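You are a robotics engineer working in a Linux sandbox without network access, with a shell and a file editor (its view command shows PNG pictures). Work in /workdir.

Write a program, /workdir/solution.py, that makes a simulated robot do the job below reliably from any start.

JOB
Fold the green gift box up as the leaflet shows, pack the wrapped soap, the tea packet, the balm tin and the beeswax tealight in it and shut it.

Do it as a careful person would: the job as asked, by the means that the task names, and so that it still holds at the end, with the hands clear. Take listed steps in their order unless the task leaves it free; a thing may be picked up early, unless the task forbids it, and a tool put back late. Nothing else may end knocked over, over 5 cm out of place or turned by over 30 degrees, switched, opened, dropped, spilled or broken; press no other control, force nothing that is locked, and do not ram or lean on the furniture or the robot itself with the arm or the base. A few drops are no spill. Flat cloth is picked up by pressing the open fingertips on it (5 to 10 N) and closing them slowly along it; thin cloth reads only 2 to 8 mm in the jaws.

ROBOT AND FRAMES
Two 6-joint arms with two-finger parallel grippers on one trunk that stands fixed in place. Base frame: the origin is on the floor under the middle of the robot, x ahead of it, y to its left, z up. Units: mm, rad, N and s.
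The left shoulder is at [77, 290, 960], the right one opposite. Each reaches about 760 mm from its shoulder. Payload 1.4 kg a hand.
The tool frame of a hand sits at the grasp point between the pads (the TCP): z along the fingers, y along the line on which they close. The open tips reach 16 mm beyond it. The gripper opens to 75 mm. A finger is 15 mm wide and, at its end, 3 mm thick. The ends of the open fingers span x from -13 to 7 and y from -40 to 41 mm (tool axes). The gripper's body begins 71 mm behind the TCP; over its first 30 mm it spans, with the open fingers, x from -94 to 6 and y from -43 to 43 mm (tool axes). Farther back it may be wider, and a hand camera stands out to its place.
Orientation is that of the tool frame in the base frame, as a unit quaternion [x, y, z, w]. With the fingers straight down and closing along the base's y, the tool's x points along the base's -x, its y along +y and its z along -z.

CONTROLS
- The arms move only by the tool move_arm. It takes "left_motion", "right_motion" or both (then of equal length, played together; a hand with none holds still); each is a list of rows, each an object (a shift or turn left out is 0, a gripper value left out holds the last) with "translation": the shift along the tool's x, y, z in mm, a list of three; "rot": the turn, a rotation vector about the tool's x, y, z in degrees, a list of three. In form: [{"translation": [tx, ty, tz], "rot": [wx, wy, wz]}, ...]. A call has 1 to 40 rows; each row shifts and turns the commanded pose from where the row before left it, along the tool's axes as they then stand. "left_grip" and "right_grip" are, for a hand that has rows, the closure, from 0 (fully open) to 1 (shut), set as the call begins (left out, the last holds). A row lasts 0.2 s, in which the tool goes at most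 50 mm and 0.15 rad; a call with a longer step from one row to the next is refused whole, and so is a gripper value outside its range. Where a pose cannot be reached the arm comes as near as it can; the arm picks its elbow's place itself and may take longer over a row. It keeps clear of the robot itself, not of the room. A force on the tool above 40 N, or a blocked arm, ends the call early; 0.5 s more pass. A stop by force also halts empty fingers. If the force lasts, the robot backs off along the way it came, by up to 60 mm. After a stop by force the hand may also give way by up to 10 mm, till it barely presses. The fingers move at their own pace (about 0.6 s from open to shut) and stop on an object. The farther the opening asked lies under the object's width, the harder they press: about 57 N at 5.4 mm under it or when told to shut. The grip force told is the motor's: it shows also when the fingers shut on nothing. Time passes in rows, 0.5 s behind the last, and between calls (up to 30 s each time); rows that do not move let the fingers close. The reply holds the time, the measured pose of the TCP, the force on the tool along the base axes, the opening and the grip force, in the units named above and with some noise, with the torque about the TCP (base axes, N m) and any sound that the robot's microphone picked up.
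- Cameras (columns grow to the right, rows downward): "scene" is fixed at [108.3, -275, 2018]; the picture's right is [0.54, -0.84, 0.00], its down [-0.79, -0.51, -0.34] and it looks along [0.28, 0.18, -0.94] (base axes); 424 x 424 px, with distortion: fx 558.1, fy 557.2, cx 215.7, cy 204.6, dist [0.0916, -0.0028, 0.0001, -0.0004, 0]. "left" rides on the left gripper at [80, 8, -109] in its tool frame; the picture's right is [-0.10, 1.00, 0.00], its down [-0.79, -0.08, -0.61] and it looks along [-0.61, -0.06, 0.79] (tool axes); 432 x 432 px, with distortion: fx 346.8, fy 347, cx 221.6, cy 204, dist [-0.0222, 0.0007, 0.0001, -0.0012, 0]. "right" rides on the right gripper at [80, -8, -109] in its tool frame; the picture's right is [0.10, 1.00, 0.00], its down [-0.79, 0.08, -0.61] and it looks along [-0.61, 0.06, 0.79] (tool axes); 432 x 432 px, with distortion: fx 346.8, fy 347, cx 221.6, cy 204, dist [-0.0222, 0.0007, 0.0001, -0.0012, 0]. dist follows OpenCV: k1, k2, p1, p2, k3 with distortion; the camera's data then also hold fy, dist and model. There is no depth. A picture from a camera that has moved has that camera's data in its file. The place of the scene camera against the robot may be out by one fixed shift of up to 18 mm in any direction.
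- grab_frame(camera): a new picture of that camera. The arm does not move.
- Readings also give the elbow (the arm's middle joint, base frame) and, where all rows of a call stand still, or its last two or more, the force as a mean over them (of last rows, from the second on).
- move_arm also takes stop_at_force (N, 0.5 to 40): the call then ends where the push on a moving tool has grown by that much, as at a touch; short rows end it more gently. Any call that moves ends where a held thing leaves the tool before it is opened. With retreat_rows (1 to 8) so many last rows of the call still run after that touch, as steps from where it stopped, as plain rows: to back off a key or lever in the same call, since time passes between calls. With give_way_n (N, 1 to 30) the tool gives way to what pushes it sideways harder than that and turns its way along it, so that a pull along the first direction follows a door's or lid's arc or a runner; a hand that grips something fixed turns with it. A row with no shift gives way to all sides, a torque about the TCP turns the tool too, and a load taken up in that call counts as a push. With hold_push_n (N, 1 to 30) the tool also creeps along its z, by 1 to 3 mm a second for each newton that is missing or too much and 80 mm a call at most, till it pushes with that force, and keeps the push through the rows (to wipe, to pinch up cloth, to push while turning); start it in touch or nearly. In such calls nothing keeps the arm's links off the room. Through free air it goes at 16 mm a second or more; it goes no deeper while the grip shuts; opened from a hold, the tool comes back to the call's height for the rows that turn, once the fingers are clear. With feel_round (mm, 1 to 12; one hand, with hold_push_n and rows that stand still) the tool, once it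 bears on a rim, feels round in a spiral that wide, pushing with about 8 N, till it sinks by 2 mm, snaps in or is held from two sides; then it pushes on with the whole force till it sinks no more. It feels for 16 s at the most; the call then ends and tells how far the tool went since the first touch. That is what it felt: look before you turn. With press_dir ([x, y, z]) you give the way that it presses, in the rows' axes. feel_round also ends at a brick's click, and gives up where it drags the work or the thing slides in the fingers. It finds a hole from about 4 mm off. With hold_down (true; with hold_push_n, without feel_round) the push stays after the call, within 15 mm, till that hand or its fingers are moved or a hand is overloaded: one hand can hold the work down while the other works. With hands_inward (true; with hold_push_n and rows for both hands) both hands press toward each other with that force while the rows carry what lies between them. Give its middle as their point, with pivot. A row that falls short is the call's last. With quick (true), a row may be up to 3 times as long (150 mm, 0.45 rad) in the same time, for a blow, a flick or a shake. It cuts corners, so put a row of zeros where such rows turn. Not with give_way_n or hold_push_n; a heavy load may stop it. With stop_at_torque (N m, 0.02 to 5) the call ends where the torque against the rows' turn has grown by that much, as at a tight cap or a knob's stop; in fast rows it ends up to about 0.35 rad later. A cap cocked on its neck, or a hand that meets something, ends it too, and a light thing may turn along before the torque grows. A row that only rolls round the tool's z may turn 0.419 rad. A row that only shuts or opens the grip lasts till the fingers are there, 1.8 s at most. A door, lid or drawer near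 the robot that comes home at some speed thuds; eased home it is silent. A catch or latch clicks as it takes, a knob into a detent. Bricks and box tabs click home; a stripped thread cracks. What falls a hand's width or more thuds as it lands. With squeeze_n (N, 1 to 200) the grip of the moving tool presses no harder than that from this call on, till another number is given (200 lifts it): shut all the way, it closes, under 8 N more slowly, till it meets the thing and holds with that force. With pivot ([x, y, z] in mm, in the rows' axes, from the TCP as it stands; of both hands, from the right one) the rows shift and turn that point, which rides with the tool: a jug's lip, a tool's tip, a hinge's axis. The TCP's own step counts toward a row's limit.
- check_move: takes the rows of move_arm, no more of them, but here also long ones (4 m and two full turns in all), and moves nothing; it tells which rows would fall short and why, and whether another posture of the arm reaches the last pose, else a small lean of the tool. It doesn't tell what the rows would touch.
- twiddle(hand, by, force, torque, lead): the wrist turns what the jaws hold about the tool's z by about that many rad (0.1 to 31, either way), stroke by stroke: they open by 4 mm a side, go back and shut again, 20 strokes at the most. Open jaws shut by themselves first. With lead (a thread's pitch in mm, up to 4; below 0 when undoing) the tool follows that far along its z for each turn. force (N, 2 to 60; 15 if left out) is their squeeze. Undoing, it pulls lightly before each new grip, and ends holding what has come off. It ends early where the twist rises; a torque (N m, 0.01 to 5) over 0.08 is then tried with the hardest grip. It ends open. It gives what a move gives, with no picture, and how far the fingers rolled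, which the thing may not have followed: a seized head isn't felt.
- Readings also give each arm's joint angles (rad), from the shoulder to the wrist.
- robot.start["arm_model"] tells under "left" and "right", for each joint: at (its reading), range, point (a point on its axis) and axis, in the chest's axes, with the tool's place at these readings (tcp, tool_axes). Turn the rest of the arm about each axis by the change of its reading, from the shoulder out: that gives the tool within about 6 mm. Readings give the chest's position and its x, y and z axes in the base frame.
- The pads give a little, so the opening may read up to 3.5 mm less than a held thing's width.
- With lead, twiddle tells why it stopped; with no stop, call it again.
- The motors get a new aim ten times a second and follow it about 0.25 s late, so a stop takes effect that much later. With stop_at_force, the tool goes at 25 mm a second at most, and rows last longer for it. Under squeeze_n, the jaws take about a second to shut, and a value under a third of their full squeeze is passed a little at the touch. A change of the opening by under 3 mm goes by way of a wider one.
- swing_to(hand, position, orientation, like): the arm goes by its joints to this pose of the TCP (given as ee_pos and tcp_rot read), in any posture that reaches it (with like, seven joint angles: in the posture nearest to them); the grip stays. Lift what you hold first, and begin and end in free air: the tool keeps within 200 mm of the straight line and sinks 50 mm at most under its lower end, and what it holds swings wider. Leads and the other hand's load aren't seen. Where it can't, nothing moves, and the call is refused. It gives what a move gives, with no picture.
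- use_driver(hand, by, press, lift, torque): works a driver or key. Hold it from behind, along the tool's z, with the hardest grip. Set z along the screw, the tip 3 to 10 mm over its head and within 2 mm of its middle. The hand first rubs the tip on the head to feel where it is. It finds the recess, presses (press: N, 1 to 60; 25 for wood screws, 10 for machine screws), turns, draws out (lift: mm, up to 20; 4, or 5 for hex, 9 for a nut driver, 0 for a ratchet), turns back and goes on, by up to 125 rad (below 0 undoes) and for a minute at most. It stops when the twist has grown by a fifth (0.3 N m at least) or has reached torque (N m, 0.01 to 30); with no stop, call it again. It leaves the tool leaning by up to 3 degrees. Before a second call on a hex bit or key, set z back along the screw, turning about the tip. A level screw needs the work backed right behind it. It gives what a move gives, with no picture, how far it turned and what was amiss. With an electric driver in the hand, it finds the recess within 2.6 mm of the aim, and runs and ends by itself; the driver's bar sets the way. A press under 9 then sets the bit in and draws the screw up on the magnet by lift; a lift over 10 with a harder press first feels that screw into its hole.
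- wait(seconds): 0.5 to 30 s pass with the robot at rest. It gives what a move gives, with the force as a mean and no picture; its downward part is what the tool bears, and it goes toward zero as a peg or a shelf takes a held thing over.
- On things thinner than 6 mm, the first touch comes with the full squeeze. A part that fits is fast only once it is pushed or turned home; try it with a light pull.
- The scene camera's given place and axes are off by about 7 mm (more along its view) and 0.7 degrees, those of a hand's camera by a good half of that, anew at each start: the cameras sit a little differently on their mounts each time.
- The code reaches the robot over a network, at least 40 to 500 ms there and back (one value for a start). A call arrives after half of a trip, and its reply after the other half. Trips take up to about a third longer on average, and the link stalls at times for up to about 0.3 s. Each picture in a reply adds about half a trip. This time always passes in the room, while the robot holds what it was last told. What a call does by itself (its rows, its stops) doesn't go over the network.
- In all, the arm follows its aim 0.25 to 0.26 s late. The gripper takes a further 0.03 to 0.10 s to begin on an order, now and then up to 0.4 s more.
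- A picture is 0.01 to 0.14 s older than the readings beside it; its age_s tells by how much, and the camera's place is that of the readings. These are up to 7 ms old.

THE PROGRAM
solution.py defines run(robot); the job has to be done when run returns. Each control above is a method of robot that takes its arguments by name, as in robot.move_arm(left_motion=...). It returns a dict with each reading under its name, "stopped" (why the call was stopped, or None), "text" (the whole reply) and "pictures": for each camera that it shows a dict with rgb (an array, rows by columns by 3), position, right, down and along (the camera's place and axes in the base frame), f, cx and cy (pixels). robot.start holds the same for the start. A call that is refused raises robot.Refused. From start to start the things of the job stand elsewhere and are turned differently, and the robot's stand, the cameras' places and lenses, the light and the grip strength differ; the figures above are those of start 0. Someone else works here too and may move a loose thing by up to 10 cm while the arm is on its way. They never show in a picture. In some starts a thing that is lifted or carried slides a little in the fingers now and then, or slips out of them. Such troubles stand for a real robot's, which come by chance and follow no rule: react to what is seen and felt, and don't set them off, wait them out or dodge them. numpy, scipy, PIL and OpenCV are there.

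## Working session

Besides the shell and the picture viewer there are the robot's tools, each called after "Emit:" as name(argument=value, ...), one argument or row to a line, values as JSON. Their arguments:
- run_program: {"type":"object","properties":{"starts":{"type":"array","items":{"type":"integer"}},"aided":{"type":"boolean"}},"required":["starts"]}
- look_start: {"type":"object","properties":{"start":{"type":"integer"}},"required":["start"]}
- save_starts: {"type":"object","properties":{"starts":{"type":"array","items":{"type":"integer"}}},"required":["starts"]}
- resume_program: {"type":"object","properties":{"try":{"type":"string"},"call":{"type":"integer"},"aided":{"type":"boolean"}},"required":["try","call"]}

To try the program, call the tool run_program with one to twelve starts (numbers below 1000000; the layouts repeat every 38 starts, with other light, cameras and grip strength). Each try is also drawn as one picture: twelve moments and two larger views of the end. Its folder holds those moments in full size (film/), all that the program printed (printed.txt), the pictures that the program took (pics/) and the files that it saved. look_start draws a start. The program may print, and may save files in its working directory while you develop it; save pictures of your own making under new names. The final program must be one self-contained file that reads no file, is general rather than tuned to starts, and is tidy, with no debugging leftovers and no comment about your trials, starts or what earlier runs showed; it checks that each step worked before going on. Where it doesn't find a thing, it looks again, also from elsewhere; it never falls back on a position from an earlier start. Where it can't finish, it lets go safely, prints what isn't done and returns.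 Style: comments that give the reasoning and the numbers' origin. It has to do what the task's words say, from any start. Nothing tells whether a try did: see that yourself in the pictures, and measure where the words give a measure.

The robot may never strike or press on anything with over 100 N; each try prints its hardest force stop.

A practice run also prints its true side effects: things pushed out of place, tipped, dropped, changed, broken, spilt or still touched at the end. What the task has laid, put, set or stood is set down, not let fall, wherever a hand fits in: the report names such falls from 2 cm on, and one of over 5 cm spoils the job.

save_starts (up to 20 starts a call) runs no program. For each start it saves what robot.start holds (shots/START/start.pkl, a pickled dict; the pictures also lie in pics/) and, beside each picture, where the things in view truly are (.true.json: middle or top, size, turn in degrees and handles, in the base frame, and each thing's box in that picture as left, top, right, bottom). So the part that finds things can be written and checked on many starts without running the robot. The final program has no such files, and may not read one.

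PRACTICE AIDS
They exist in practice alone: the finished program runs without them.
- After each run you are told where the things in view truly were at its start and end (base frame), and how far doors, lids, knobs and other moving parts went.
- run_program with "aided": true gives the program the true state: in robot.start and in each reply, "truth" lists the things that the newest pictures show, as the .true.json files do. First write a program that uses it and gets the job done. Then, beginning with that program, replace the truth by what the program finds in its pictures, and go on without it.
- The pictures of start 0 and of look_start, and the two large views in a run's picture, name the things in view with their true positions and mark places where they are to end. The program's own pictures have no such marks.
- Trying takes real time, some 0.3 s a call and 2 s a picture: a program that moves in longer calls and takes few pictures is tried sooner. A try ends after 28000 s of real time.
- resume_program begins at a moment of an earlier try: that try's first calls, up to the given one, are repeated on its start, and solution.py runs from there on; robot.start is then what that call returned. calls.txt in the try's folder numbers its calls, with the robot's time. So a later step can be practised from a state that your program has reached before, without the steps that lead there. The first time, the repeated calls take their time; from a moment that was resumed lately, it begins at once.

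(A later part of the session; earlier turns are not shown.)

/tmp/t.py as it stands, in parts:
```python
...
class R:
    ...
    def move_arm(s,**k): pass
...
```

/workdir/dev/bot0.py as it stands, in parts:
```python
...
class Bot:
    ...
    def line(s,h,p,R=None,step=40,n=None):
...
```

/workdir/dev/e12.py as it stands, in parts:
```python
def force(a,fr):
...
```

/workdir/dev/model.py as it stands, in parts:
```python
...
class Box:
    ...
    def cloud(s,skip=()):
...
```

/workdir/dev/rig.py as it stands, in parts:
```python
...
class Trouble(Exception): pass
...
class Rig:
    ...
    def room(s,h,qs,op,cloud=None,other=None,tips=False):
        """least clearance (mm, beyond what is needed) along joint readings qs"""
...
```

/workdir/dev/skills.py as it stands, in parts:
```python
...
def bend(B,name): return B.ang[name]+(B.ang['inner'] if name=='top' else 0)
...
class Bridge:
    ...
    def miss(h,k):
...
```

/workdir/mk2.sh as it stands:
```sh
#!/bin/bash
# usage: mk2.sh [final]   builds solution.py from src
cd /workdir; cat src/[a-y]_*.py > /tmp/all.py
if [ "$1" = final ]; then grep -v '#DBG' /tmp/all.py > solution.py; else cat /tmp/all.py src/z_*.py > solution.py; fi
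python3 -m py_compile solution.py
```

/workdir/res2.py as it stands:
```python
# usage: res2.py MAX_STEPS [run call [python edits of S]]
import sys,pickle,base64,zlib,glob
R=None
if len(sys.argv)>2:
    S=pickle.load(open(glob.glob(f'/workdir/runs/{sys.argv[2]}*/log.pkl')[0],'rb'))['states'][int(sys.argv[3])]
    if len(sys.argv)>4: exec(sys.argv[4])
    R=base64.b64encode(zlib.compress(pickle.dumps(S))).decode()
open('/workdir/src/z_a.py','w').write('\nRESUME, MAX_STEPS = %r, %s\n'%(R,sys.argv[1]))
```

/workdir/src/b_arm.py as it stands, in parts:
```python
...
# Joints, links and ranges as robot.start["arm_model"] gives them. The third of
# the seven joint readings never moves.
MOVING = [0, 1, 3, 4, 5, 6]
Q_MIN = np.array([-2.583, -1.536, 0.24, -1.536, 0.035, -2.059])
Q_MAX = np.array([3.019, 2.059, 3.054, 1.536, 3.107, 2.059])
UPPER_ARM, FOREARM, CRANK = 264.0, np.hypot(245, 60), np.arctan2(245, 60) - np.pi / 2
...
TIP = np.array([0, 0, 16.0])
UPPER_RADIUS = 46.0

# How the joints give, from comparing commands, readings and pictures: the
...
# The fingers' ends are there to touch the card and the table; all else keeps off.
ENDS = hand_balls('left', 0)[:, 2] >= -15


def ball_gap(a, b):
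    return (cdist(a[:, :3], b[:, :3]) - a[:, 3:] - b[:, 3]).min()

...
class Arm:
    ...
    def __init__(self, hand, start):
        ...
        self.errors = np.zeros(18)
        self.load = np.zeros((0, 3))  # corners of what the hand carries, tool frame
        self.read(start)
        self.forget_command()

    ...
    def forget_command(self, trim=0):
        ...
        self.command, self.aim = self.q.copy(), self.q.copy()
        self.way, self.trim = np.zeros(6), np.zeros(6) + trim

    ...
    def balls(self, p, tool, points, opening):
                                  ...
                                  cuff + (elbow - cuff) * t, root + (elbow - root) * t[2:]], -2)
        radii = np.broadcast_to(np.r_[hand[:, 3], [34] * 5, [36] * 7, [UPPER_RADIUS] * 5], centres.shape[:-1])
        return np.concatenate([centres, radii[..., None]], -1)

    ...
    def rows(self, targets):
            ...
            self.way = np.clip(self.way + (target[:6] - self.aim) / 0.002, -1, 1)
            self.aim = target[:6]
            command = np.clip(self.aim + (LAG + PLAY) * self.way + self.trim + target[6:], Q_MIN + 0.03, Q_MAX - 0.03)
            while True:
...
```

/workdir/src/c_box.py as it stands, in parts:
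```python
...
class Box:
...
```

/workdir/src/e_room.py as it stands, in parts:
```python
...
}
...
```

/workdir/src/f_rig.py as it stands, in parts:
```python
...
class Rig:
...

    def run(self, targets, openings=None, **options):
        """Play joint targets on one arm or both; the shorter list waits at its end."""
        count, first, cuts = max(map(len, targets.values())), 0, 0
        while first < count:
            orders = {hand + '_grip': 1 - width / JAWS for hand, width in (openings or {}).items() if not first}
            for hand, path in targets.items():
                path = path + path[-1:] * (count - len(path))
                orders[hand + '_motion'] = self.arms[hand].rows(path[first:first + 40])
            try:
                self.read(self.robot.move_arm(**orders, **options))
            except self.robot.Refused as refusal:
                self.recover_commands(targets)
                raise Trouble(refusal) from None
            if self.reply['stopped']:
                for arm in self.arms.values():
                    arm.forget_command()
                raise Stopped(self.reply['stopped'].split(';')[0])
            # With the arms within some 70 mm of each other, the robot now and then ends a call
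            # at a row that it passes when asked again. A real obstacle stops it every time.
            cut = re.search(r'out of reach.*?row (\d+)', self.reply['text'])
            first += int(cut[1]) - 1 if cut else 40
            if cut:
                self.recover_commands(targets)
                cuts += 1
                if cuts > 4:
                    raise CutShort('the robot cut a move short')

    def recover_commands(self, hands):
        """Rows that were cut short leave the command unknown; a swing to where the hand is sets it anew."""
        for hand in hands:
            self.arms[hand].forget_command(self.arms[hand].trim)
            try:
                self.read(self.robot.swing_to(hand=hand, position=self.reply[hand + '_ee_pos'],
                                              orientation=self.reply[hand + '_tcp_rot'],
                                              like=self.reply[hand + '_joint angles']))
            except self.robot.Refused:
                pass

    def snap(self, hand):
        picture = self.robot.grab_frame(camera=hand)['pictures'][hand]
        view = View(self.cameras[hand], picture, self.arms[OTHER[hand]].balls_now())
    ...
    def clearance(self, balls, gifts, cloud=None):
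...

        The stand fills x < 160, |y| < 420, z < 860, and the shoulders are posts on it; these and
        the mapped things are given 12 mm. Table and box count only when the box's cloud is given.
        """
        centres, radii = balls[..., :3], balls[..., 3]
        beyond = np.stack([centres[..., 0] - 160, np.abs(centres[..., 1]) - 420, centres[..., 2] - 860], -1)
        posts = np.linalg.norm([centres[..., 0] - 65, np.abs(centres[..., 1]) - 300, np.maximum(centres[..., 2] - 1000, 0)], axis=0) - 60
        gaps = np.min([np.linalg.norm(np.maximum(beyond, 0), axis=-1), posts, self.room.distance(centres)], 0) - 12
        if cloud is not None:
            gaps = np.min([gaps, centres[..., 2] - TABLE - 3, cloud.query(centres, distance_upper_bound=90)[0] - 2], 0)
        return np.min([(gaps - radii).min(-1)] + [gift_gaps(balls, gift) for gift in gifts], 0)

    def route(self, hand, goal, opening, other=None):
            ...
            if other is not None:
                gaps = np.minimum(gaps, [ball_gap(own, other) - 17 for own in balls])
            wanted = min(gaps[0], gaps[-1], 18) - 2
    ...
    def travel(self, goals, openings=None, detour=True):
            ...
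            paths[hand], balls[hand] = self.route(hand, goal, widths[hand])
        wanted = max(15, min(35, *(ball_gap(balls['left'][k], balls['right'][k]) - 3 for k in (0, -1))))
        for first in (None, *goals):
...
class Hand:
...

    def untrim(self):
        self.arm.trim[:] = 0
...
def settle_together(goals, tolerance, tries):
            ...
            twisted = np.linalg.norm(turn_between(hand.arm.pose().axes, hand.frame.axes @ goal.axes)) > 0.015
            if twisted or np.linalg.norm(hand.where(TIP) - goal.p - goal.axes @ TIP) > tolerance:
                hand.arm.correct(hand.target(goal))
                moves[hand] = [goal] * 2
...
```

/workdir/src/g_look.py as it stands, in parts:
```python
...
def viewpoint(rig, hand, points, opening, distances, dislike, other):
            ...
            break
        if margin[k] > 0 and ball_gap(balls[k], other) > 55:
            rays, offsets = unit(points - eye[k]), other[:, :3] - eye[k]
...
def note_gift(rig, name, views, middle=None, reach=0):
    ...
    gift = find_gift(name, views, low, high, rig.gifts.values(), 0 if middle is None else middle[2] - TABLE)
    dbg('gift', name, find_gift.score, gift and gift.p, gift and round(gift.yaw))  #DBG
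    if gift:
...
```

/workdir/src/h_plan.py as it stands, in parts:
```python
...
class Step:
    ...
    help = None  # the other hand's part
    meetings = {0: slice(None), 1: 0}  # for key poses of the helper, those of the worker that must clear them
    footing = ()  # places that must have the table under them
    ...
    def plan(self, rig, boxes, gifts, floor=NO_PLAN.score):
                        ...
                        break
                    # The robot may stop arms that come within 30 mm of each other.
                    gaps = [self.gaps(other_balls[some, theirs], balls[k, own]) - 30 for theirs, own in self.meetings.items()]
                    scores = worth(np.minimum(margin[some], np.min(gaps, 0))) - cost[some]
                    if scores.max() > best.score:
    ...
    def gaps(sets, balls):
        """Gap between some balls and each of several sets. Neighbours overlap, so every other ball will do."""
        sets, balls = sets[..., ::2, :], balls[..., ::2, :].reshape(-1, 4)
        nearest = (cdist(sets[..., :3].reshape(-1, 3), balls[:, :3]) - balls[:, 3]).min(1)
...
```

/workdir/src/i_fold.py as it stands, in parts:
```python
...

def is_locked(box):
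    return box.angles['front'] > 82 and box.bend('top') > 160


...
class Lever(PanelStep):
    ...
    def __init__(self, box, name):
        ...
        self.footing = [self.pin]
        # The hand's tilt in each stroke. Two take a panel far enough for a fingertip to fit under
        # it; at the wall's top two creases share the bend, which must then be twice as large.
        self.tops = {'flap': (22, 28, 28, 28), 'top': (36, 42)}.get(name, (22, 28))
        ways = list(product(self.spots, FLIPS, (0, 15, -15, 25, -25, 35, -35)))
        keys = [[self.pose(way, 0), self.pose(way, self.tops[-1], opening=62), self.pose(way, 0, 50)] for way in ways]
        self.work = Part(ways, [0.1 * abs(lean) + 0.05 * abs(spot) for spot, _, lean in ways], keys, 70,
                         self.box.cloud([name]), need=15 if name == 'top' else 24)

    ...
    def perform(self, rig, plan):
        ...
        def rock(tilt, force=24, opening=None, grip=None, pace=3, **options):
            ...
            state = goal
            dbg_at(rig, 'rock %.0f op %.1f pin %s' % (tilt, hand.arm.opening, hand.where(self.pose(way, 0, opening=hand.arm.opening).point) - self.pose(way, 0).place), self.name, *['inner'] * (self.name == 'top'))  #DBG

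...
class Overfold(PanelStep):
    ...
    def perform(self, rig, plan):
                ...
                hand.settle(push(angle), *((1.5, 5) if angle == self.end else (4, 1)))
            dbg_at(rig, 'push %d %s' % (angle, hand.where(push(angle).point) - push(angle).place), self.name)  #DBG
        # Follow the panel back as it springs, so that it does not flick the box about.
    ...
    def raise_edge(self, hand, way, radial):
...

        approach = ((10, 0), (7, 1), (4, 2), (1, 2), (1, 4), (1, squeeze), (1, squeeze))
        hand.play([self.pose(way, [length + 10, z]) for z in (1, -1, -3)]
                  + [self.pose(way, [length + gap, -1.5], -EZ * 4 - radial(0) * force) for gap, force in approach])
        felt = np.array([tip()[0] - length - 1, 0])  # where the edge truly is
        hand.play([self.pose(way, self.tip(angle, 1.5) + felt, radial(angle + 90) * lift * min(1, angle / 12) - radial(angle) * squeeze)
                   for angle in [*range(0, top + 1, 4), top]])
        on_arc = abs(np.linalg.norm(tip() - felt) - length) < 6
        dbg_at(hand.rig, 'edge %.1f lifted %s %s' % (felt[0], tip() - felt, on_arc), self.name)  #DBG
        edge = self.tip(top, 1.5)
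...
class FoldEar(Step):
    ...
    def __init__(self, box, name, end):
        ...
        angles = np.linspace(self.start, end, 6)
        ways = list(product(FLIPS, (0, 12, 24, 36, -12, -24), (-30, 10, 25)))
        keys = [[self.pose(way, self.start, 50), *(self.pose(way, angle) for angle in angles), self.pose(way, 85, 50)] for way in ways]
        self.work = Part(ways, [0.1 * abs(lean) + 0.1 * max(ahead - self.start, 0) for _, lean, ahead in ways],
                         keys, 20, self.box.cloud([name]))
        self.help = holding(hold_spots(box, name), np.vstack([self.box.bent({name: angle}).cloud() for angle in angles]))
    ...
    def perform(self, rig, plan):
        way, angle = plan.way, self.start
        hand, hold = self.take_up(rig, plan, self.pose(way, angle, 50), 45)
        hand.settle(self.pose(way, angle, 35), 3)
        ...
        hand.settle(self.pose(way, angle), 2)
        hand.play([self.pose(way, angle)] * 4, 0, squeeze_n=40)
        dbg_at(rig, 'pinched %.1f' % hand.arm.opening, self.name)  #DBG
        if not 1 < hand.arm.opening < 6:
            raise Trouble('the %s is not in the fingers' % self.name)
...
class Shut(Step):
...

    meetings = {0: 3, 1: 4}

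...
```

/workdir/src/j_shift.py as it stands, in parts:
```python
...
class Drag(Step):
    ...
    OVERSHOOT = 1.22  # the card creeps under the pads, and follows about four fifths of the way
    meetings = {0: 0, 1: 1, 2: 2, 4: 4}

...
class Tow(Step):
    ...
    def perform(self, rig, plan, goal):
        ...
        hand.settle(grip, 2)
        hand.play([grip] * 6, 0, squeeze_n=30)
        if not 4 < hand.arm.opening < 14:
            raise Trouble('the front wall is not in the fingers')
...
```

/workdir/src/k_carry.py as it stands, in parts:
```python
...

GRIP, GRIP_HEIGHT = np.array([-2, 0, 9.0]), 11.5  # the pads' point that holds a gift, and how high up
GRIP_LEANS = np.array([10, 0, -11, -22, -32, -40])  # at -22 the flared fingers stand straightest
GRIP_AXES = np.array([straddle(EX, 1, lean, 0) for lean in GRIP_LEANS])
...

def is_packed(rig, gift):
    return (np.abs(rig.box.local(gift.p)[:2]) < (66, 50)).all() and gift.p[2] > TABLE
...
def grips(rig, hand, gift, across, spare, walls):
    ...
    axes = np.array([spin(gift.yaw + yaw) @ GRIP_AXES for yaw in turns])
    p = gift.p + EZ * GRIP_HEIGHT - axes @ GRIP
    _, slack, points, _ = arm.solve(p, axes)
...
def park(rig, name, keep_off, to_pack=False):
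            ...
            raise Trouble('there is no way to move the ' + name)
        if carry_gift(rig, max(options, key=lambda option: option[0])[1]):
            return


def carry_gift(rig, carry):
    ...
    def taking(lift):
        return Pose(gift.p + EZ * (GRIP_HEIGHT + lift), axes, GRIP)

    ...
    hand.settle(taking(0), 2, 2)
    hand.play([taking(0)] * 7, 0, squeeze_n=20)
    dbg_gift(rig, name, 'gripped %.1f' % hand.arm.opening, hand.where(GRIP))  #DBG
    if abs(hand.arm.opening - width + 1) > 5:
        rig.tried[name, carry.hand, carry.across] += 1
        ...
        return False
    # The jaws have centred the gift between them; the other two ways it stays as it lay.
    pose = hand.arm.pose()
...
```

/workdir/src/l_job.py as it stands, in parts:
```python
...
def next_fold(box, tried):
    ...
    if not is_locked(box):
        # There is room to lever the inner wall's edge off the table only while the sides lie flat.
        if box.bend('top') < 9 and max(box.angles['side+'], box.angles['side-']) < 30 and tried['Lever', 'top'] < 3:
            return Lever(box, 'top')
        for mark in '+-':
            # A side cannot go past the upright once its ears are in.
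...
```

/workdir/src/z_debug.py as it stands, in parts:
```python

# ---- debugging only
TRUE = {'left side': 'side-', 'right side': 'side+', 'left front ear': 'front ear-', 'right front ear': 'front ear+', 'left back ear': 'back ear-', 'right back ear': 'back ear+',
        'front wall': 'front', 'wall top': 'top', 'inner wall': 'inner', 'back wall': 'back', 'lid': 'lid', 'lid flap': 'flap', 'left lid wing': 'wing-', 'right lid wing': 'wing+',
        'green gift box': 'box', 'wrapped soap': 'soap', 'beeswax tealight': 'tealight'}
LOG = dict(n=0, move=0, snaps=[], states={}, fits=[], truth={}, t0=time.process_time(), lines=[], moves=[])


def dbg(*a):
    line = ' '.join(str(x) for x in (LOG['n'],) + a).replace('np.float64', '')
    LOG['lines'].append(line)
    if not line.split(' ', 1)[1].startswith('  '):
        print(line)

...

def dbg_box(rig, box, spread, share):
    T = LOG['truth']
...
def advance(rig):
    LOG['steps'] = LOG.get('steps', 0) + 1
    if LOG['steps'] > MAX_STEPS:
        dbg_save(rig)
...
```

```bash
cd /workdir; python3 - <<'E'
def sub(f,old,new,n=1):
    p='/workdir/src/'+f;s=open(p).read();assert s.count(old)>=1,(f,old);open(p,'w').write(s.replace(old,new) if n==0 else s.replace(old,new,n))
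open('/tmp/sub.py','w').write('''def sub(f,old,new,n=1):
    p='/workdir/src/'+f;s=open(p).read();assert s.count(old)>=1,(f,old);open(p,'w').write(s.replace(old,new) if n==0 else s.replace(old,new,n))
def between(f,a,b,new):
    p='/workdir/src/'+f;s=open(p).read();i=s.index(a);j=s.index(b,i) if b else len(s);open(p,'w').write(s[:i]+new+s[j:])
''')
exec(open('/tmp/sub.py').read())
sub('b_arm.py',"# the seven joint readings never moves.","# the seven joint readings never moves. The first is kept from swinging back to the trunk.")
sub('b_arm.py',"Q_MIN = np.array([-2.583,","Q_MIN = np.array([-1.4,")
sub('b_arm.py',"Q_MAX = np.array([3.019,","Q_MAX = np.array([1.62,")
sub('b_arm.py',"\nUPPER_RADIUS = 46.0","")
sub('b_arm.py',"np.r_[hand[:, 3], [34] * 5, [36] * 7, [UPPER_RADIUS] * 5]","np.r_[hand[:, 3], ARM_RADII]")
sub('b_arm.py',"ENDS = hand_balls('left', 0)[:, 2] >= -15\n","""ENDS = hand_balls('left', 0)[:, 2] >= -15
# The balls that follow the hand's: wrist motor, wrist, forearm, upper arm.
ARM_RADII = [34] * 2 + [34] * 3 + [36, 34, 36, 42, 48, 50, 50] + [42, 42, 46, 50, 54]
MOTOR, UPPER = len(ENDS) + 1, len(ENDS) + 12
""")
sub('b_arm.py',"        self.load = np.zeros((0, 3))  # corners of what the hand carries, tool frame\n","""        self.load = np.zeros((0, 3))  # corners of what the hand carries, tool frame
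        self.pinching = False  # whether the jaws are meant to be holding something
""")
sub('b_arm.py',"        self.way, self.trim = np.zeros(6), np.zeros(6) + trim","        self.way, self.lead, self.trim = np.zeros(6), np.zeros(6), np.zeros(6) + trim")
sub('b_arm.py',"            self.aim = target[:6]\n            command","            self.aim, self.lead = target[:6], target[6:]\n            command")

between('f_rig.py',"    def run(self, targets","    def recover_commands",'''    def run(self, targets, openings=None, **options):
        """Play joint targets on one arm or both; the shorter list waits at its end."""
        count, hitches = max(map(len, targets.values())), 0
        paths = {hand: path + path[-1:] * (count - len(path)) for hand, path in targets.items()}
        orders = {hand + '_grip': 1 - width / JAWS for hand, width in (openings or {}).items()}
        for hand in openings or {}:
            self.arms[hand].pinching = False
        while any(paths.values()):
            idle = {hand: np.r_[arm.aim, arm.lead] for hand, arm in self.arms.items() if hand not in paths and arm.lead.any()}
            orders.update({hand + '_motion': self.arms[hand].rows(path[:40]) for hand, path in paths.items()})
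            try:
                self.read(self.robot.move_arm(**orders, **options))
            except self.robot.Refused as refusal:
                self.recover_commands(paths)
                raise Trouble(refusal) from None
            stop, orders = self.reply['stopped'], {}
            hitch = re.search(r'row (\\d+)', stop) if stop else re.search(r'out of reach.*?row (\\d+)', self.reply['text'])
            done = min(int(hitch[1]), 40, max(map(len, paths.values()))) - 1 if hitch else 0 if stop else 40
            paths = {hand: path[done:] for hand, path in paths.items()}
            hitches += bool(stop or hitch)
            if stop:
                for arm in self.arms.values():
                    arm.forget_command(arm.trim)
                if hitches > 2 or not self.is_harmless(stop, paths):
                    raise Stopped(stop.split(';')[0])
                # A stop takes the push off both hands; build it up again, and go on.
                paths.update({hand: [target] * len(next(iter(paths.values()))) for hand, target in idle.items()})
                paths = {hand: [path[0] * np.repeat([1, share], 6) for share in (0, 0.3, 0.6, 0.85)] + path
                         for hand, path in paths.items()}
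            elif hitch:
                self.recover_commands(paths)
                if hitches > 2:
                    raise CutShort('the robot cut a move short')

    def is_harmless(self, stop, paths):
        """Whether a stop came of a fingertip's tap on the table, or of card passing between open jaws."""
        if 'held thing' in stop:
            return not any(arm.pinching for arm in self.arms.values())
        return 'force' in stop and all(np.linalg.norm(forward(hand, path[0][:6])[0] - self.arms[hand].read_p) < 12
                                       for hand, path in paths.items())

''')
between('f_rig.py','        The stand fills x < 160','        if cloud is not None:','''        The stand fills x < 160, |y| < 420, z < 860, and the shoulders are posts on it; these and
        the mapped things are given 12 mm. Table and box count only when the box's cloud is given.
        """
        balls = np.delete(balls, np.s_[UPPER:UPPER + 5], -2)
        centres, radii = balls[..., :3], balls[..., 3]
        beyond = np.stack([centres[..., 0] - 165, np.abs(centres[..., 1]) - 420, centres[..., 2] - 860], -1)
        posts = np.linalg.norm([centres[..., 0] - 65, np.abs(centres[..., 1]) - 300, np.maximum(centres[..., 2] - 1000, 0)], axis=0) - 50
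        gaps = np.min([np.linalg.norm(np.maximum(beyond, 0), axis=-1), posts, self.room.distance(centres)], 0) - 12
        gaps[..., MOTOR] = np.minimum(gaps[..., MOTOR], centres[..., MOTOR, 2] - TABLE - 55)  # above the box's walls
''')
sub('f_rig.py',"The stand fills x < 160","The stand fills x < 165")
sub('f_rig.py',"""            if twisted or np.linalg.norm(hand.where(TIP) - goal.p - goal.axes @ TIP) > tolerance:
""","""            miss = hand.where(TIP) - goal.p - goal.axes @ TIP
            # Friction alone shows as up to about 8 N; beyond that the hand rests on something.
            resting = miss[2] > 0 and hand.arm.force[2] + sum(force[2] for _, force in goal.pushes) > 9
            if not resting and (twisted or np.linalg.norm(miss) > tolerance):
""")
sub('f_rig.py',"    def untrim(self):","""    def pinch(self, pose, force):
        \"\"\"Shut the jaws on something with a force (N), and tell how thick it is.\"\"\"
        self.play([pose] * 6, 0, squeeze_n=force)
        self.arm.pinching = True
        return self.arm.opening

    def untrim(self):""")
sub('f_rig.py',"[ball_gap(own, other) - 17 for own in balls]","[ball_gap(own, other) - 12 for own in balls]")
sub('f_rig.py',"wanted = max(15, min(35,","wanted = max(12, min(30,")
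sub('g_look.py',"ball_gap(balls[k], other) > 55","ball_gap(balls[k], other) > 45")
sub('h_plan.py',"""                    # The robot may stop arms that come within 30 mm of each other.
                    gaps = [self.gaps(other_balls[some, theirs], balls[k, own]) - 30 for theirs, own in self.meetings.items()]
""","""                    # The robot judges arms by their commands, and a pressing hand's lies some 40 mm lower.
                    gaps = [self.gaps(other_balls[some, theirs] - [0, 0, sunk, 0], balls[k, own]) - 12
                            for theirs, own, sunk in self.meetings]
""")
sub('h_plan.py',"    meetings = {0: slice(None), 1: 0}  # for key poses of the helper, those of the worker that must clear them",
"    # Key poses of the helper and of the worker that must clear each other, and how far the former is sunk.\n    meetings = ((0, slice(None), 0), (0, slice(None), 40), (1, 0, 0))")
sub('h_plan.py','''        """Gap between some balls and each of several sets. Neighbours overlap, so every other ball will do."""
        sets, balls = sets[..., ::2, :], balls[..., ::2, :].reshape(-1, 4)''','''        """Gap between some balls and each of several sets. Neighbours overlap, so the outermost will do."""
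        sets, balls = sets[..., OUTERMOST, :], balls[..., OUTERMOST, :].reshape(-1, 4)''')
sub('b_arm.py',"MOTOR, UPPER = len(ENDS) + 1, len(ENDS) + 12\n","MOTOR, UPPER = len(ENDS) + 1, len(ENDS) + 12\nOUTERMOST = [4, 6, 8, 10, 13, 18, 22, 25, 26, 29, 30, 35, 39, 42, 43, 46, 47, 48, *range(49, 64, 2)]\n")
sub('i_fold.py',"meetings = {0: 3, 1: 4}","meetings = ((0, 3, 0), (1, 4, 0))")
sub('j_shift.py',"meetings = {0: 0, 1: 1, 2: 2, 4: 4}","meetings = [(k, k, 0) for k in (0, 1, 2, 4)]")
sub('j_shift.py',"""        hand.play([grip] * 6, 0, squeeze_n=30)
        if not 4 < hand.arm.opening < 14:""","""        if not 4 < hand.pinch(grip, 30) < 14:""")
sub('i_fold.py',"""        hand.play([self.pose(way, angle)] * 4, 0, squeeze_n=40)
        dbg_at(rig, 'pinched %.1f' % hand.arm.opening, self.name)  #DBG
        if not 1 < hand.arm.opening < 6:""","""        if not 1 < hand.pinch(self.pose(way, angle), 40) < 6:""")
sub('i_fold.py',"""        self.work = Part(ways, [0.1 * abs(lean) + 0.1 * max(ahead - self.start, 0) for _, lean, ahead in ways],
                         keys, 20, self.box.cloud([name]))""","""        # Jaws that come down askew of the ear are apt to land on it.
        costs = [0.1 * abs(lean) + np.interp(ahead - self.start, (0, 35, 70), (0, 3, 18)) for _, lean, ahead in ways]
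        self.work = Part(ways, costs, keys, 20, self.box.cloud([name]))""")
sub('i_fold.py',"self.pose(way, angle, 50), 45)","self.pose(way, angle, 50), 45 + 0.4 * max(way[2] - angle, 0))")
sub('i_fold.py',"for _, lean, ahead in ways]\n        self.work","for _, lean, ahead in ways]\n        self.work")
sub('i_fold.py',"(0, 12, 24, 36, -12, -24), (-30, 10, 25)))","(0, 12, 24, 36, -12, -24), (-45, -10, 10, 25)))")
# Lever for the top is gone
between('i_fold.py',"        # The hand's tilt in each stroke.","        ways = list(product(self.spots, FLIPS, (0, 15, -15, 25","""        # The hand's tilt in each stroke. Two take a panel far enough for a fingertip to fit under it.
        self.tops = (22, 28, 28, 28) if name == 'flap' else (22, 28)
""")
sub('i_fold.py',"need=15 if name == 'top' else 24","need=24")
sub('i_fold.py',", self.name, *['inner'] * (self.name == 'top'))  #DBG",", self.name)  #DBG")
between('l_job.py',"        # There is room to lever the inner wall's edge","        for mark in '+-':","")
sub('i_fold.py',"""        approach = ((10, 0), (7, 1), (4, 2), (1, 2), (1, 4), (1, squeeze), (1, squeeze))
""","""        # Pressed harder than 4.6 N while it lies flat, the long inner wall would buckle the wrong way.
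        first = 3.5 if self.name == 'top' else squeeze
        approach = ((10, 0), (7, 1), (4, 2), (1, 2), (1, 3), (1, first), (1, first))
""")
sub('i_fold.py',"""        hand.play([self.pose(way, self.tip(angle, 1.5) + felt, radial(angle + 90) * lift * min(1, angle / 12) - radial(angle) * squeeze)
                   for angle in [*range(0, top + 1, 4), top]])""","""        hand.play([self.pose(way, self.tip(angle, 1.5) + felt, radial(angle + 90) * lift * min(1, angle / (top - 28))
                             - radial(angle) * np.interp(angle, (8, 20), (first, squeeze)))
                   for angle in [*range(0, top + 1, 4), top]])""")
sub('i_fold.py',"dbg_at(hand.rig, 'edge %.1f lifted %s %s' % (felt[0], tip() - felt, on_arc), self.name)","dbg_at(hand.rig, 'edge %.1f lifted %s %s' % (felt[0], tip() - felt, on_arc), 'front', 'top', 'inner', self.name)")
sub('i_fold.py',"""def is_locked(box):
    return box.angles['front'] > 82 and box.bend('top') > 160""","""def is_locked(box):
    \"\"\"Only its tabs keep the front wall upright; without them it falls back to about 50 degrees.\"\"\"
    return 74 < box.angles['front'] < 100""")
E
grep -n "stance\|STANCES =" src/*.py; sed -n 95,135p src/f_rig.py
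```

```text
src/a_head.py:21:from scipy.spatial.distance import cdist
src/e_room.py:29:    def side_distance(self, points):
src/e_room.py:33:    def distance(self, points):
src/e_room.py:34:        side, above = self.side_distance(points), points[..., 2] - self.p[2] - self.height
src/e_room.py:148:        scores *= (other.name == name) | (other.side_distance(places) > 5)
src/e_room.py:187:        self.field = (ndimage.distance_transform_edt(free) - 0.5) * self.CELL
src/e_room.py:189:    def distance(self, points):
src/e_room.py:219:        unknown = on_table & (cKDTree(box.cloud()[:, :2]).query(self.grid[..., :2], distance_upper_bound=20)[0] > 20)
src/f_rig.py:17:    return (gift.distance(balls[..., :3]) - balls[..., 3] - 3).min(-1)
src/f_rig.py:104:        gaps = np.min([np.linalg.norm(np.maximum(beyond, 0), axis=-1), posts, self.room.distance(centres)], 0) - 12
src/f_rig.py:107:            gaps = np.min([gaps, centres[..., 2] - TABLE - 3, cloud.query(centres, distance_upper_bound=90)[0] - 2], 0)
src/f_rig.py:192:        for distance in (0, 70):
src/f_rig.py:197:                back = unit(EZ - pose.axes[:, 2]) * distance
src/f_rig.py:202:                    self.run(targets, None if distance else widths, squeeze_n=200)
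src/g_look.py:4:def viewpoint(rig, hand, points, opening, distances, dislike, other):
src/g_look.py:7:    dislike gives a cost from the distance, the line of sight and the tool's axes.
src/g_look.py:12:    table = np.array([(distance, toward, 180 - tilt, roll) for distance in distances
src/g_look.py:47:def look(rig, points, distances, tilt, stereo=True):
src/g_look.py:52:        def dislike(distance, sight, tool):
src/g_look.py:54:            cost = 0.04 * (distance - distances[0]) + 0.25 * np.abs(tilt_of(sight) - tilt) + 12 * np.maximum(SIDE[hand] * sight[:, 1] + 0.2, 0)
src/g_look.py:57:        pose, there = viewpoint(rig, hand, points[hand], 0, distances, dislike, balls[OTHER[hand]])
src/g_look.py:85:        def dislike(distance, sight, tool):
src/g_look.py:87:            return 0.08 * (distance - nearest) + 0.4 * np.maximum(tilt_of(sight) - 35, 0) - 0.4 * np.min(alike + [0 * distance + 50], 0)
src/h_plan.py:29:        gaps = np.minimum(centres[..., 2] - 3, cKDTree(cloud).query(centres, distance_upper_bound=52)[0] - 2)
src/h_plan.py:61:STANCES = list(product((10, 18, 25, 32, 40, 48), range(0, 360, 30), (0, 45, -45, 90, -90)))
src/h_plan.py:62:STANCE_AXES = [pointing_down(*stance) for stance in STANCES]
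src/j_shift.py:102:    return min(rig.room.distance(box.p + cloud @ box.axes.T).min() for box in boxes)
src/j_shift.py:115:            if gift.side_distance(sweep).min() < 12 or gift.side_distance(there).min() < 30]
src/k_carry.py:36:    gaps = walls.query(balls[..., :3], distance_upper_bound=55)[0]
src/k_carry.py:66:    return min([other.side_distance(outline).min() for other in rig.gifts.values() if other.name != gift.name], default=99)
src/k_carry.py:87:                 if away > 65 and rig.room.distance(spot[None])[0] > 60]
src/l_job.py:51:    while not isinstance(steps[-1], Shut) and len(steps) < 24:
        """Room to spare (mm) between an arm and all but the other arm, for one set of balls or an array of sets.

        The stand fills x < 165, |y| < 420, z < 860, and the shoulders are posts on it; these and
        the mapped things are given 12 mm. Table and box count only when the box's cloud is given.
        """
        balls = np.delete(balls, np.s_[UPPER:UPPER + 5], -2)
        centres, radii = balls[..., :3], balls[..., 3]
        beyond = np.stack([centres[..., 0] - 165, np.abs(centres[..., 1]) - 420, centres[..., 2] - 860], -1)
        posts = np.linalg.norm([centres[..., 0] - 65, np.abs(centres[..., 1]) - 300, np.maximum(centres[..., 2] - 1000, 0)], axis=0) - 50
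        gaps = np.min([np.linalg.norm(np.maximum(beyond, 0), axis=-1), posts, self.room.distance(centres)], 0) - 12
        gaps[..., MOTOR] = np.minimum(gaps[..., MOTOR], centres[..., MOTOR, 2] - TABLE - 55)  # above the box's walls
        if cloud is not None:
            gaps = np.min([gaps, centres[..., 2] - TABLE - 3, cloud.query(centres, distance_upper_bound=90)[0] - 2], 0)
        return np.min([(gaps - radii).min(-1)] + [gift_gaps(balls, gift) for gift in gifts], 0)

    def route(self, hand, goal, opening, other=None):
        """Targets that take a hand to a pose through free air, and its balls along them.

        If the other arm's balls are given, the way leads round those too.
        """
        arm = self.arms[hand]
        cloud = self.box and cKDTree(self.box.cloud())
        start, end, home = arm.aim, arm.target(goal)[:6], arm.target(HOME[hand])[:6]

        def raised(q, lift, drawn_in=0):
            p, tool = arm.true(q)[:2]
            for back in drawn_in + np.array([0, 30, 60, 100, -50]):
                above, slack = arm.solve(p + EZ * lift + unit((arm.origin - p) * [1, 1, 0]) * back, tool)[:2]
                if slack > 0.08:
                    return above
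            return q

        def balls_at(q):
            p, tool, points, _ = arm.true(q)
            return np.vstack([arm.balls(p, tool, points, opening), np.c_[p + arm.load @ tool.T, [2] * len(arm.load)]])

        detours = [(30,), (70,), (140,), (220,), (50, 100), (110, 180)]
        best = (-np.inf,)
        for stops in ([], *([raised(start, *detour), raised(end, *detour)] for detour in detours),
                      [raised(start, 90), home, raised(end, 90)], [home]):
            corners = [start, *stops, end]
```

```bash
cd /workdir; python3 - <<'E'
exec(open('/tmp/sub.py').read())
sub('f_rig.py',"        orders = {hand + '_grip': 1 - width / JAWS for hand, width in (openings or {}).items()}\n","        grips = {hand + '_grip': 1 - width / JAWS for hand, width in (openings or {}).items()}\n")
sub('f_rig.py',"            orders.update({hand + '_motion': self.arms[hand].rows(path[:40]) for hand, path in paths.items()})\n","            rows = {hand + '_motion': self.arms[hand].rows(path[:40]) for hand, path in paths.items()}\n")
sub('f_rig.py',"self.robot.move_arm(**orders, **options)","self.robot.move_arm(**rows, **grips, **options)")
sub('f_rig.py',"            stop, orders = self.reply['stopped'], {}\n","            stop = self.reply['stopped']\n            grips = grips if stop else {}\n")
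sub('k_carry.py',"GRIP, GRIP_HEIGHT = np.array([-2, 0, 9.0]), 11.5  # the pads' point that holds a gift, and how high up\n","GRIP = np.array([-2, 0, 9.0])  # the pads' point that holds a gift\n")
sub('k_carry.py',"def is_packed(rig, gift):",'''def grip_height(axes):
    """How high up a gift is held, so that the fingertips' lowest corner stays 3.5 mm off the table."""
    return 3.5 - 7 * axes[..., 2, 2] + np.maximum(-8 * axes[..., 2, 0], 2 * axes[..., 2, 0])


def is_packed(rig, gift):''')
sub('k_carry.py',"p = gift.p + EZ * GRIP_HEIGHT - axes @ GRIP","p = gift.p + EZ * grip_height(axes)[..., None] - axes @ GRIP")
sub('k_carry.py',"EZ * (GRIP_HEIGHT + lift)","EZ * (grip_height(axes) + lift)")
sub('k_carry.py',"""    hand.play([taking(0)] * 7, 0, squeeze_n=20)
    dbg_gift(rig, name, 'gripped %.1f' % hand.arm.opening, hand.where(GRIP))  #DBG
    if abs(hand.arm.opening - width + 1) > 5:""","""    if abs(hand.pinch(taking(0), 20) - width + 1) > 5:
        dbg_gift(rig, name, 'missed %.1f' % hand.arm.opening, hand.where(GRIP))  #DBG""")
sub('k_carry.py',"    # The jaws have centred","    dbg_gift(rig, name, 'gripped %.1f' % hand.arm.opening, hand.where(GRIP))  #DBG\n    # The jaws have centred")
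sub('k_carry.py',"""        if carry_gift(rig, max(options, key=lambda option: option[0])[1]):
            return
""","""        if carry_gift(rig, max(options, key=lambda option: option[0])[1]):
            return
    raise Trouble('the %s could not be moved aside' % name)
""")
sub('f_rig.py',"self.play([pose] * 6, 0, squeeze_n=force)","self.play([pose] * 7, 0, squeeze_n=force)")
# less printing
sub('g_look.py',"    dbg('gift', name, find_gift.score, gift and gift.p, gift and round(gift.yaw))  #DBG","    gift = dbg_found(name, gift, len(views))  #DBG")
sub('z_debug.py',"def dbg_box(",'''def dbg_found(name, gift, count):
    t = LOG['truth'].get(name)
    dbg('  gift', name, count, find_gift.score, gift and gift.p, gift and round(gift.yaw), '|', t and (t['centre'], t['yaw']))
    if not gift and t and count == 1 and CHEAT:
        return Gift(name, [*t['centre'][:2], TABLE + CARD * (t['centre'][2] > 740.5)], t['yaw'])
    return gift


def dbg_box(''')
sub('z_debug.py',"    if not line.split(' ', 1)[1].startswith('  '):\n","    if line.split(' ')[1] in ('end', 'note'):\n")
sub('z_debug.py',"'np.float64', '')\n","'np.float64', '')\n    LOG['tail'] = line\n")
sub('z_debug.py',"    if LOG['steps'] > MAX_STEPS:","    LOG['same'] = LOG.get('same', 0) + 1 if LOG.get('tried') == dict(rig.tried) else 0\n    LOG['tried'] = dict(rig.tried)\n    if LOG['steps'] > MAX_STEPS or LOG['same'] > 1:")
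sub('z_debug.py',"# ---- debugging only\n","""# ---- debugging only
CHEAT = True
plain_print = print


def print(*a):
    plain_print(*a)
    if not str(a[0])[0].isdigit():
        LOG['lines'].append(' '.join(str(x) for x in (LOG['n'], 'say') + a))


""")
E
cat > src/z_x.py <<'E'

def plain_run(robot):
    rig = Rig(robot)
    get_bearings(rig)
    dbg_save(rig)
    for k in range(2):
        try:
            work(rig, Overfold(rig.box, 'top', 155))
            dbg('note', 'top', truth_angles())
            break
        except Trouble as t:
            print('Trouble', t)
            rig.let_go()
    for name in GIFT_SHAPES:
        try:
            park(rig, name, rig.gifts[name].p[None])
        except Trouble as t:
            print('Trouble', t)
            rig.let_go()
    rig.travel(HOME)
E
python3 res2.py 99; mv src/z_x.py /tmp/z_x1.py; ./mk2.sh; (time python3 /tmp/dry.py 059_start0 ) 2>&1 | tail -8; grep -E "^[0-9]+ (plan|best|shift|carry|pack|say)" /tmp/lines.txt | cut -c1-110; grep -h "soap\|tea packet" runs/059_start16/lines.txt | head -8; python3 -c "
import pickle;L=pickle.load(open('runs/059_start16/log.pkl','rb'));print(L['truth']['tea packet'],L['truth']['box'])"
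```

```text
Trouble: no free way for the left hand
done
473 end  cpu 51
rows 3412 pics 92

real	0m51.925s
user	0m51.579s
sys	0m0.215s
39 plan Lever side+ -16 ('right', (0, 1, 0), None)
39 best place [ 451. -200.] -30 3 value 13 of 147 93
39 carry tealight 16 left 0 [538.5  75. ] -> [601. 247.] 0
51 shift ((13.6), 'left', ((-45, 225, 3.0), 63), ((0, 20, 3.0), 18)) to [ 451. -200.  730.] -30.0
61 plan Lever side+ 3 ('right', (0, -1, 0), None)
73 plan Overfold side+ -5 ('right', (0, -1, 30, -3), ((-45, 0, 3.0), 183))
87 plan Lever side- 0 ('right', (35, 1, -15), None)
99 plan Overfold side- -40 (None, None, None)
99 best place [ 511. -200.] -15 2 value 15 of 161 33
99 carry soap 9 left 1 [622.  109.5] -> [426. 282.] 0
111 shift ((13.6), 'left', ((-45, 190, 3.0), 62), ((-45, 20, 3.0), 16)) to [ 511. -200.  730.] -15.0
120 plan Overfold side- 2 ('left', (35, -1, 30, -20), ((45, 0, 3.0), 130))
134 plan FoldEar front ear+ 6 ('right', (1, 24, 10), ((0, 220, 3.0), 176))
148 plan FoldEar front ear- 7 ('right', (-1, 12, -10), ((0, 220, 3.0), 118))
162 plan FoldEar back ear+ -40 (None, None, None)
162 best place [ 451. -200.] 15 3 value 50 of 161 41
162 shift ((13.25), 'left', ((0, 190, 3.0), 178), ((0, 20, 3.0), 0)) to [ 451. -200.  730.] 15.0
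173 plan FoldEar back ear+ 3 ('right', (1, 0, -10), ((0, 220, 3.0), 173))
187 plan FoldEar back ear- 7 ('right', (-1, -12, -45), ((0, 220, 3.0), 49))
201 plan Overfold top 10 ('right', (0, -1, 15, -10), ((0, 140, 3.0), 52))
218 plan Overfold front -5 ('right', (0, -1, 0, -10), ((0, 20, 3.0), 232))
234 plan RollIn front 4 ('right', (-1, 25), ((0, 110, 3.0), 54))
255 plan Lever wing+ -7 ('left', (-15, 1, -15), None)
267 plan Overfold wing+ 3 ('left', (-15, 1, -30, -3), ((-32, 195, 3.0), 124))
282 plan Lever wing- -40 (None, None, None)
282 best place [ 391. -200.] -30 4 value 21 of 184 72
282 shift ((15.0), 'right', (0, 1, 0), None) to [ 391. -200.  730.] -30.0
291 plan Lever wing- 4 ('right', (0, 1, -15), None)
303 plan Overfold wing- 8 ('left', (-15, 1, 15, -10), ((32, 165, 3.0), 141))
317 plan Lever flap 1 ('left', (-35, 1, -15), None)
329 plan StandBack back -11 ('left', (1, -30), ((-20, -5, 3.0), 138))
329 best place [ 391. -250.] 0 -7 value -8 of 198 22
329 shift ((15.0), 'right', (0, 1, 0), None) to [ 391. -250.  730.] 0.0
338 carry balm tin 14 left 0 [388.  157.5] -> [636. 142.] 0
350 plan StandBack back -7 ('left', (1, 0), ((-20, -5, 3.0), 198))
365 pack tea packet -1
365 carry tea packet -1 left 0 [502. 192.] -> [ 355. -223.] 0
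378 pack soap -38
378 carry soap 16 left 0 [426. 282.] -> [391. 247.] 150
378 say Trouble: no free way for the left hand
383 pack soap -38
383 carry soap 16 left 0 [426. 282.] -> [391. 247.] 150
395 pack soap 2
395 carry soap 2 right 0 [391. 247.] -> [ 360. -271.] 0
408 pack balm tin -7
408 carry balm tin -7 left 0 [636. 142.] -> [ 424. -215.] 0
420 pack tealight -37
420 carry tealight 16 left 0 [601. 247.] -> [496. 177.] 0
432 pack tealight 3
432 carry tealight 3 right 0 [496. 177.] -> [ 429. -274.] 0
444 plan Shut lid -40 (None, None, None)
444 best place [ 391. -150.] 0 12 value 11 of 235 127
444 shift ((15.0), 'right', (0, 1, 0), None) to [ 391. -150.  730.] 0.0
453 plan Shut lid 12 ('left', (1, -15), (1, 0))
472 say done
38 gift soap ['0.77+0.54'] [485.  200.5 730. ] 127
38 gift tea packet ['0.70+0.56'] [389. 211. 730.] 157
210 carry soap 16 left 0 [485.  200.5] -> [452. 286.] 0
212 gift soap ['0.76+0.74'] [490. 202. 730.] 128
216   soap gripped 59.6 [490.2 203.8 739.1] | ([485.0, 207.0, 739.0], 129.0, 0)
223   soap down 59.6 [451.7 286.  729.7] | ([447.0, 291.0, 739.0], 1.0, 0)
226 gift soap ['0.77+0.82'] [447.5 286.5 730. ] 0
226   soap left [447.5 286.5 730. ] | ([447.0, 291.0, 739.0], 1.0, 0)
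{'name': 'tea packet', 'centre': [392.0, 214.0, 739.0], 'size': [60.0, 44.0, 18.0], 'yaw': -22.0, 'tilt': 0, 'foot_top_z': [730.0, 748.0]} {'name': 'green gift box', 'centre': [404.0, -138.0, 731.0], 'size': [173.0, 138.0, 3.0], 'yaw': -14.0, 'tilt': 0, 'foot_top_z': [730.0, 733.0]}
```

```bash
cd /workdir; ls; wc -l src/*.py; ls runs | tail -15; ls /tmp/*.py | head -80
```

```text
__pycache__
dev
keep
mk.sh
mk2.sh
mont.py
pics
res.py
res2.py
runs
shots
solution.py
src
start0
txt.py
    91 src/a_head.py
   286 src/b_arm.py
   148 src/c_box.py
   334 src/d_see.py
   252 src/e_room.py
   260 src/f_rig.py
   194 src/g_look.py
   173 src/h_plan.py
   508 src/i_fold.py
   170 src/j_shift.py
   184 src/k_carry.py
   161 src/l_job.py
     2 src/z_a.py
   162 src/z_debug.py
  2925 total
057_start6
057_start7
057_start8
057_start9
058_start19
059_start0
059_start1
059_start11
059_start16
059_start2
059_start3
059_start30
059_start4
059_start5
059_start7
/tmp/all.py
/tmp/blk.py
/tmp/blk2.py
/tmp/c1.py
/tmp/c10.py
/tmp/c2.py
/tmp/c3.py
/tmp/c4.py
/tmp/c5.py
/tmp/c6.py
/tmp/c7.py
/tmp/c8.py
/tmp/c9.py
/tmp/ck.py
/tmp/cuts.py
/tmp/d.py
/tmp/dry.py
/tmp/earm.py
/tmp/ex.py
/tmp/ex2.py
/tmp/ex3.py
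/tmp/f.py
/tmp/fake.py
/tmp/fixres.py
/tmp/fk2.py
/tmp/fv.py
/tmp/gap.py
/tmp/lay.py
/tmp/lib.py
/tmp/mv.py
/tmp/mv2.py
/tmp/p1.py
/tmp/p2.py
/tmp/p3.py
/tmp/p4.py
/tmp/p5.py
/tmp/p6.py
/tmp/p7.py
/tmp/p8.py
/tmp/p9.py
/tmp/probe.py
/tmp/res_034_303.py
/tmp/rss.py
/tmp/s.py
/tmp/st.py
/tmp/steps.py
/tmp/sub.py
/tmp/sv.py
/tmp/t.py
/tmp/t1.py
/tmp/t2.py
/tmp/t3.py
/tmp/t9.py
/tmp/tv.py
/tmp/z_x1.py
```

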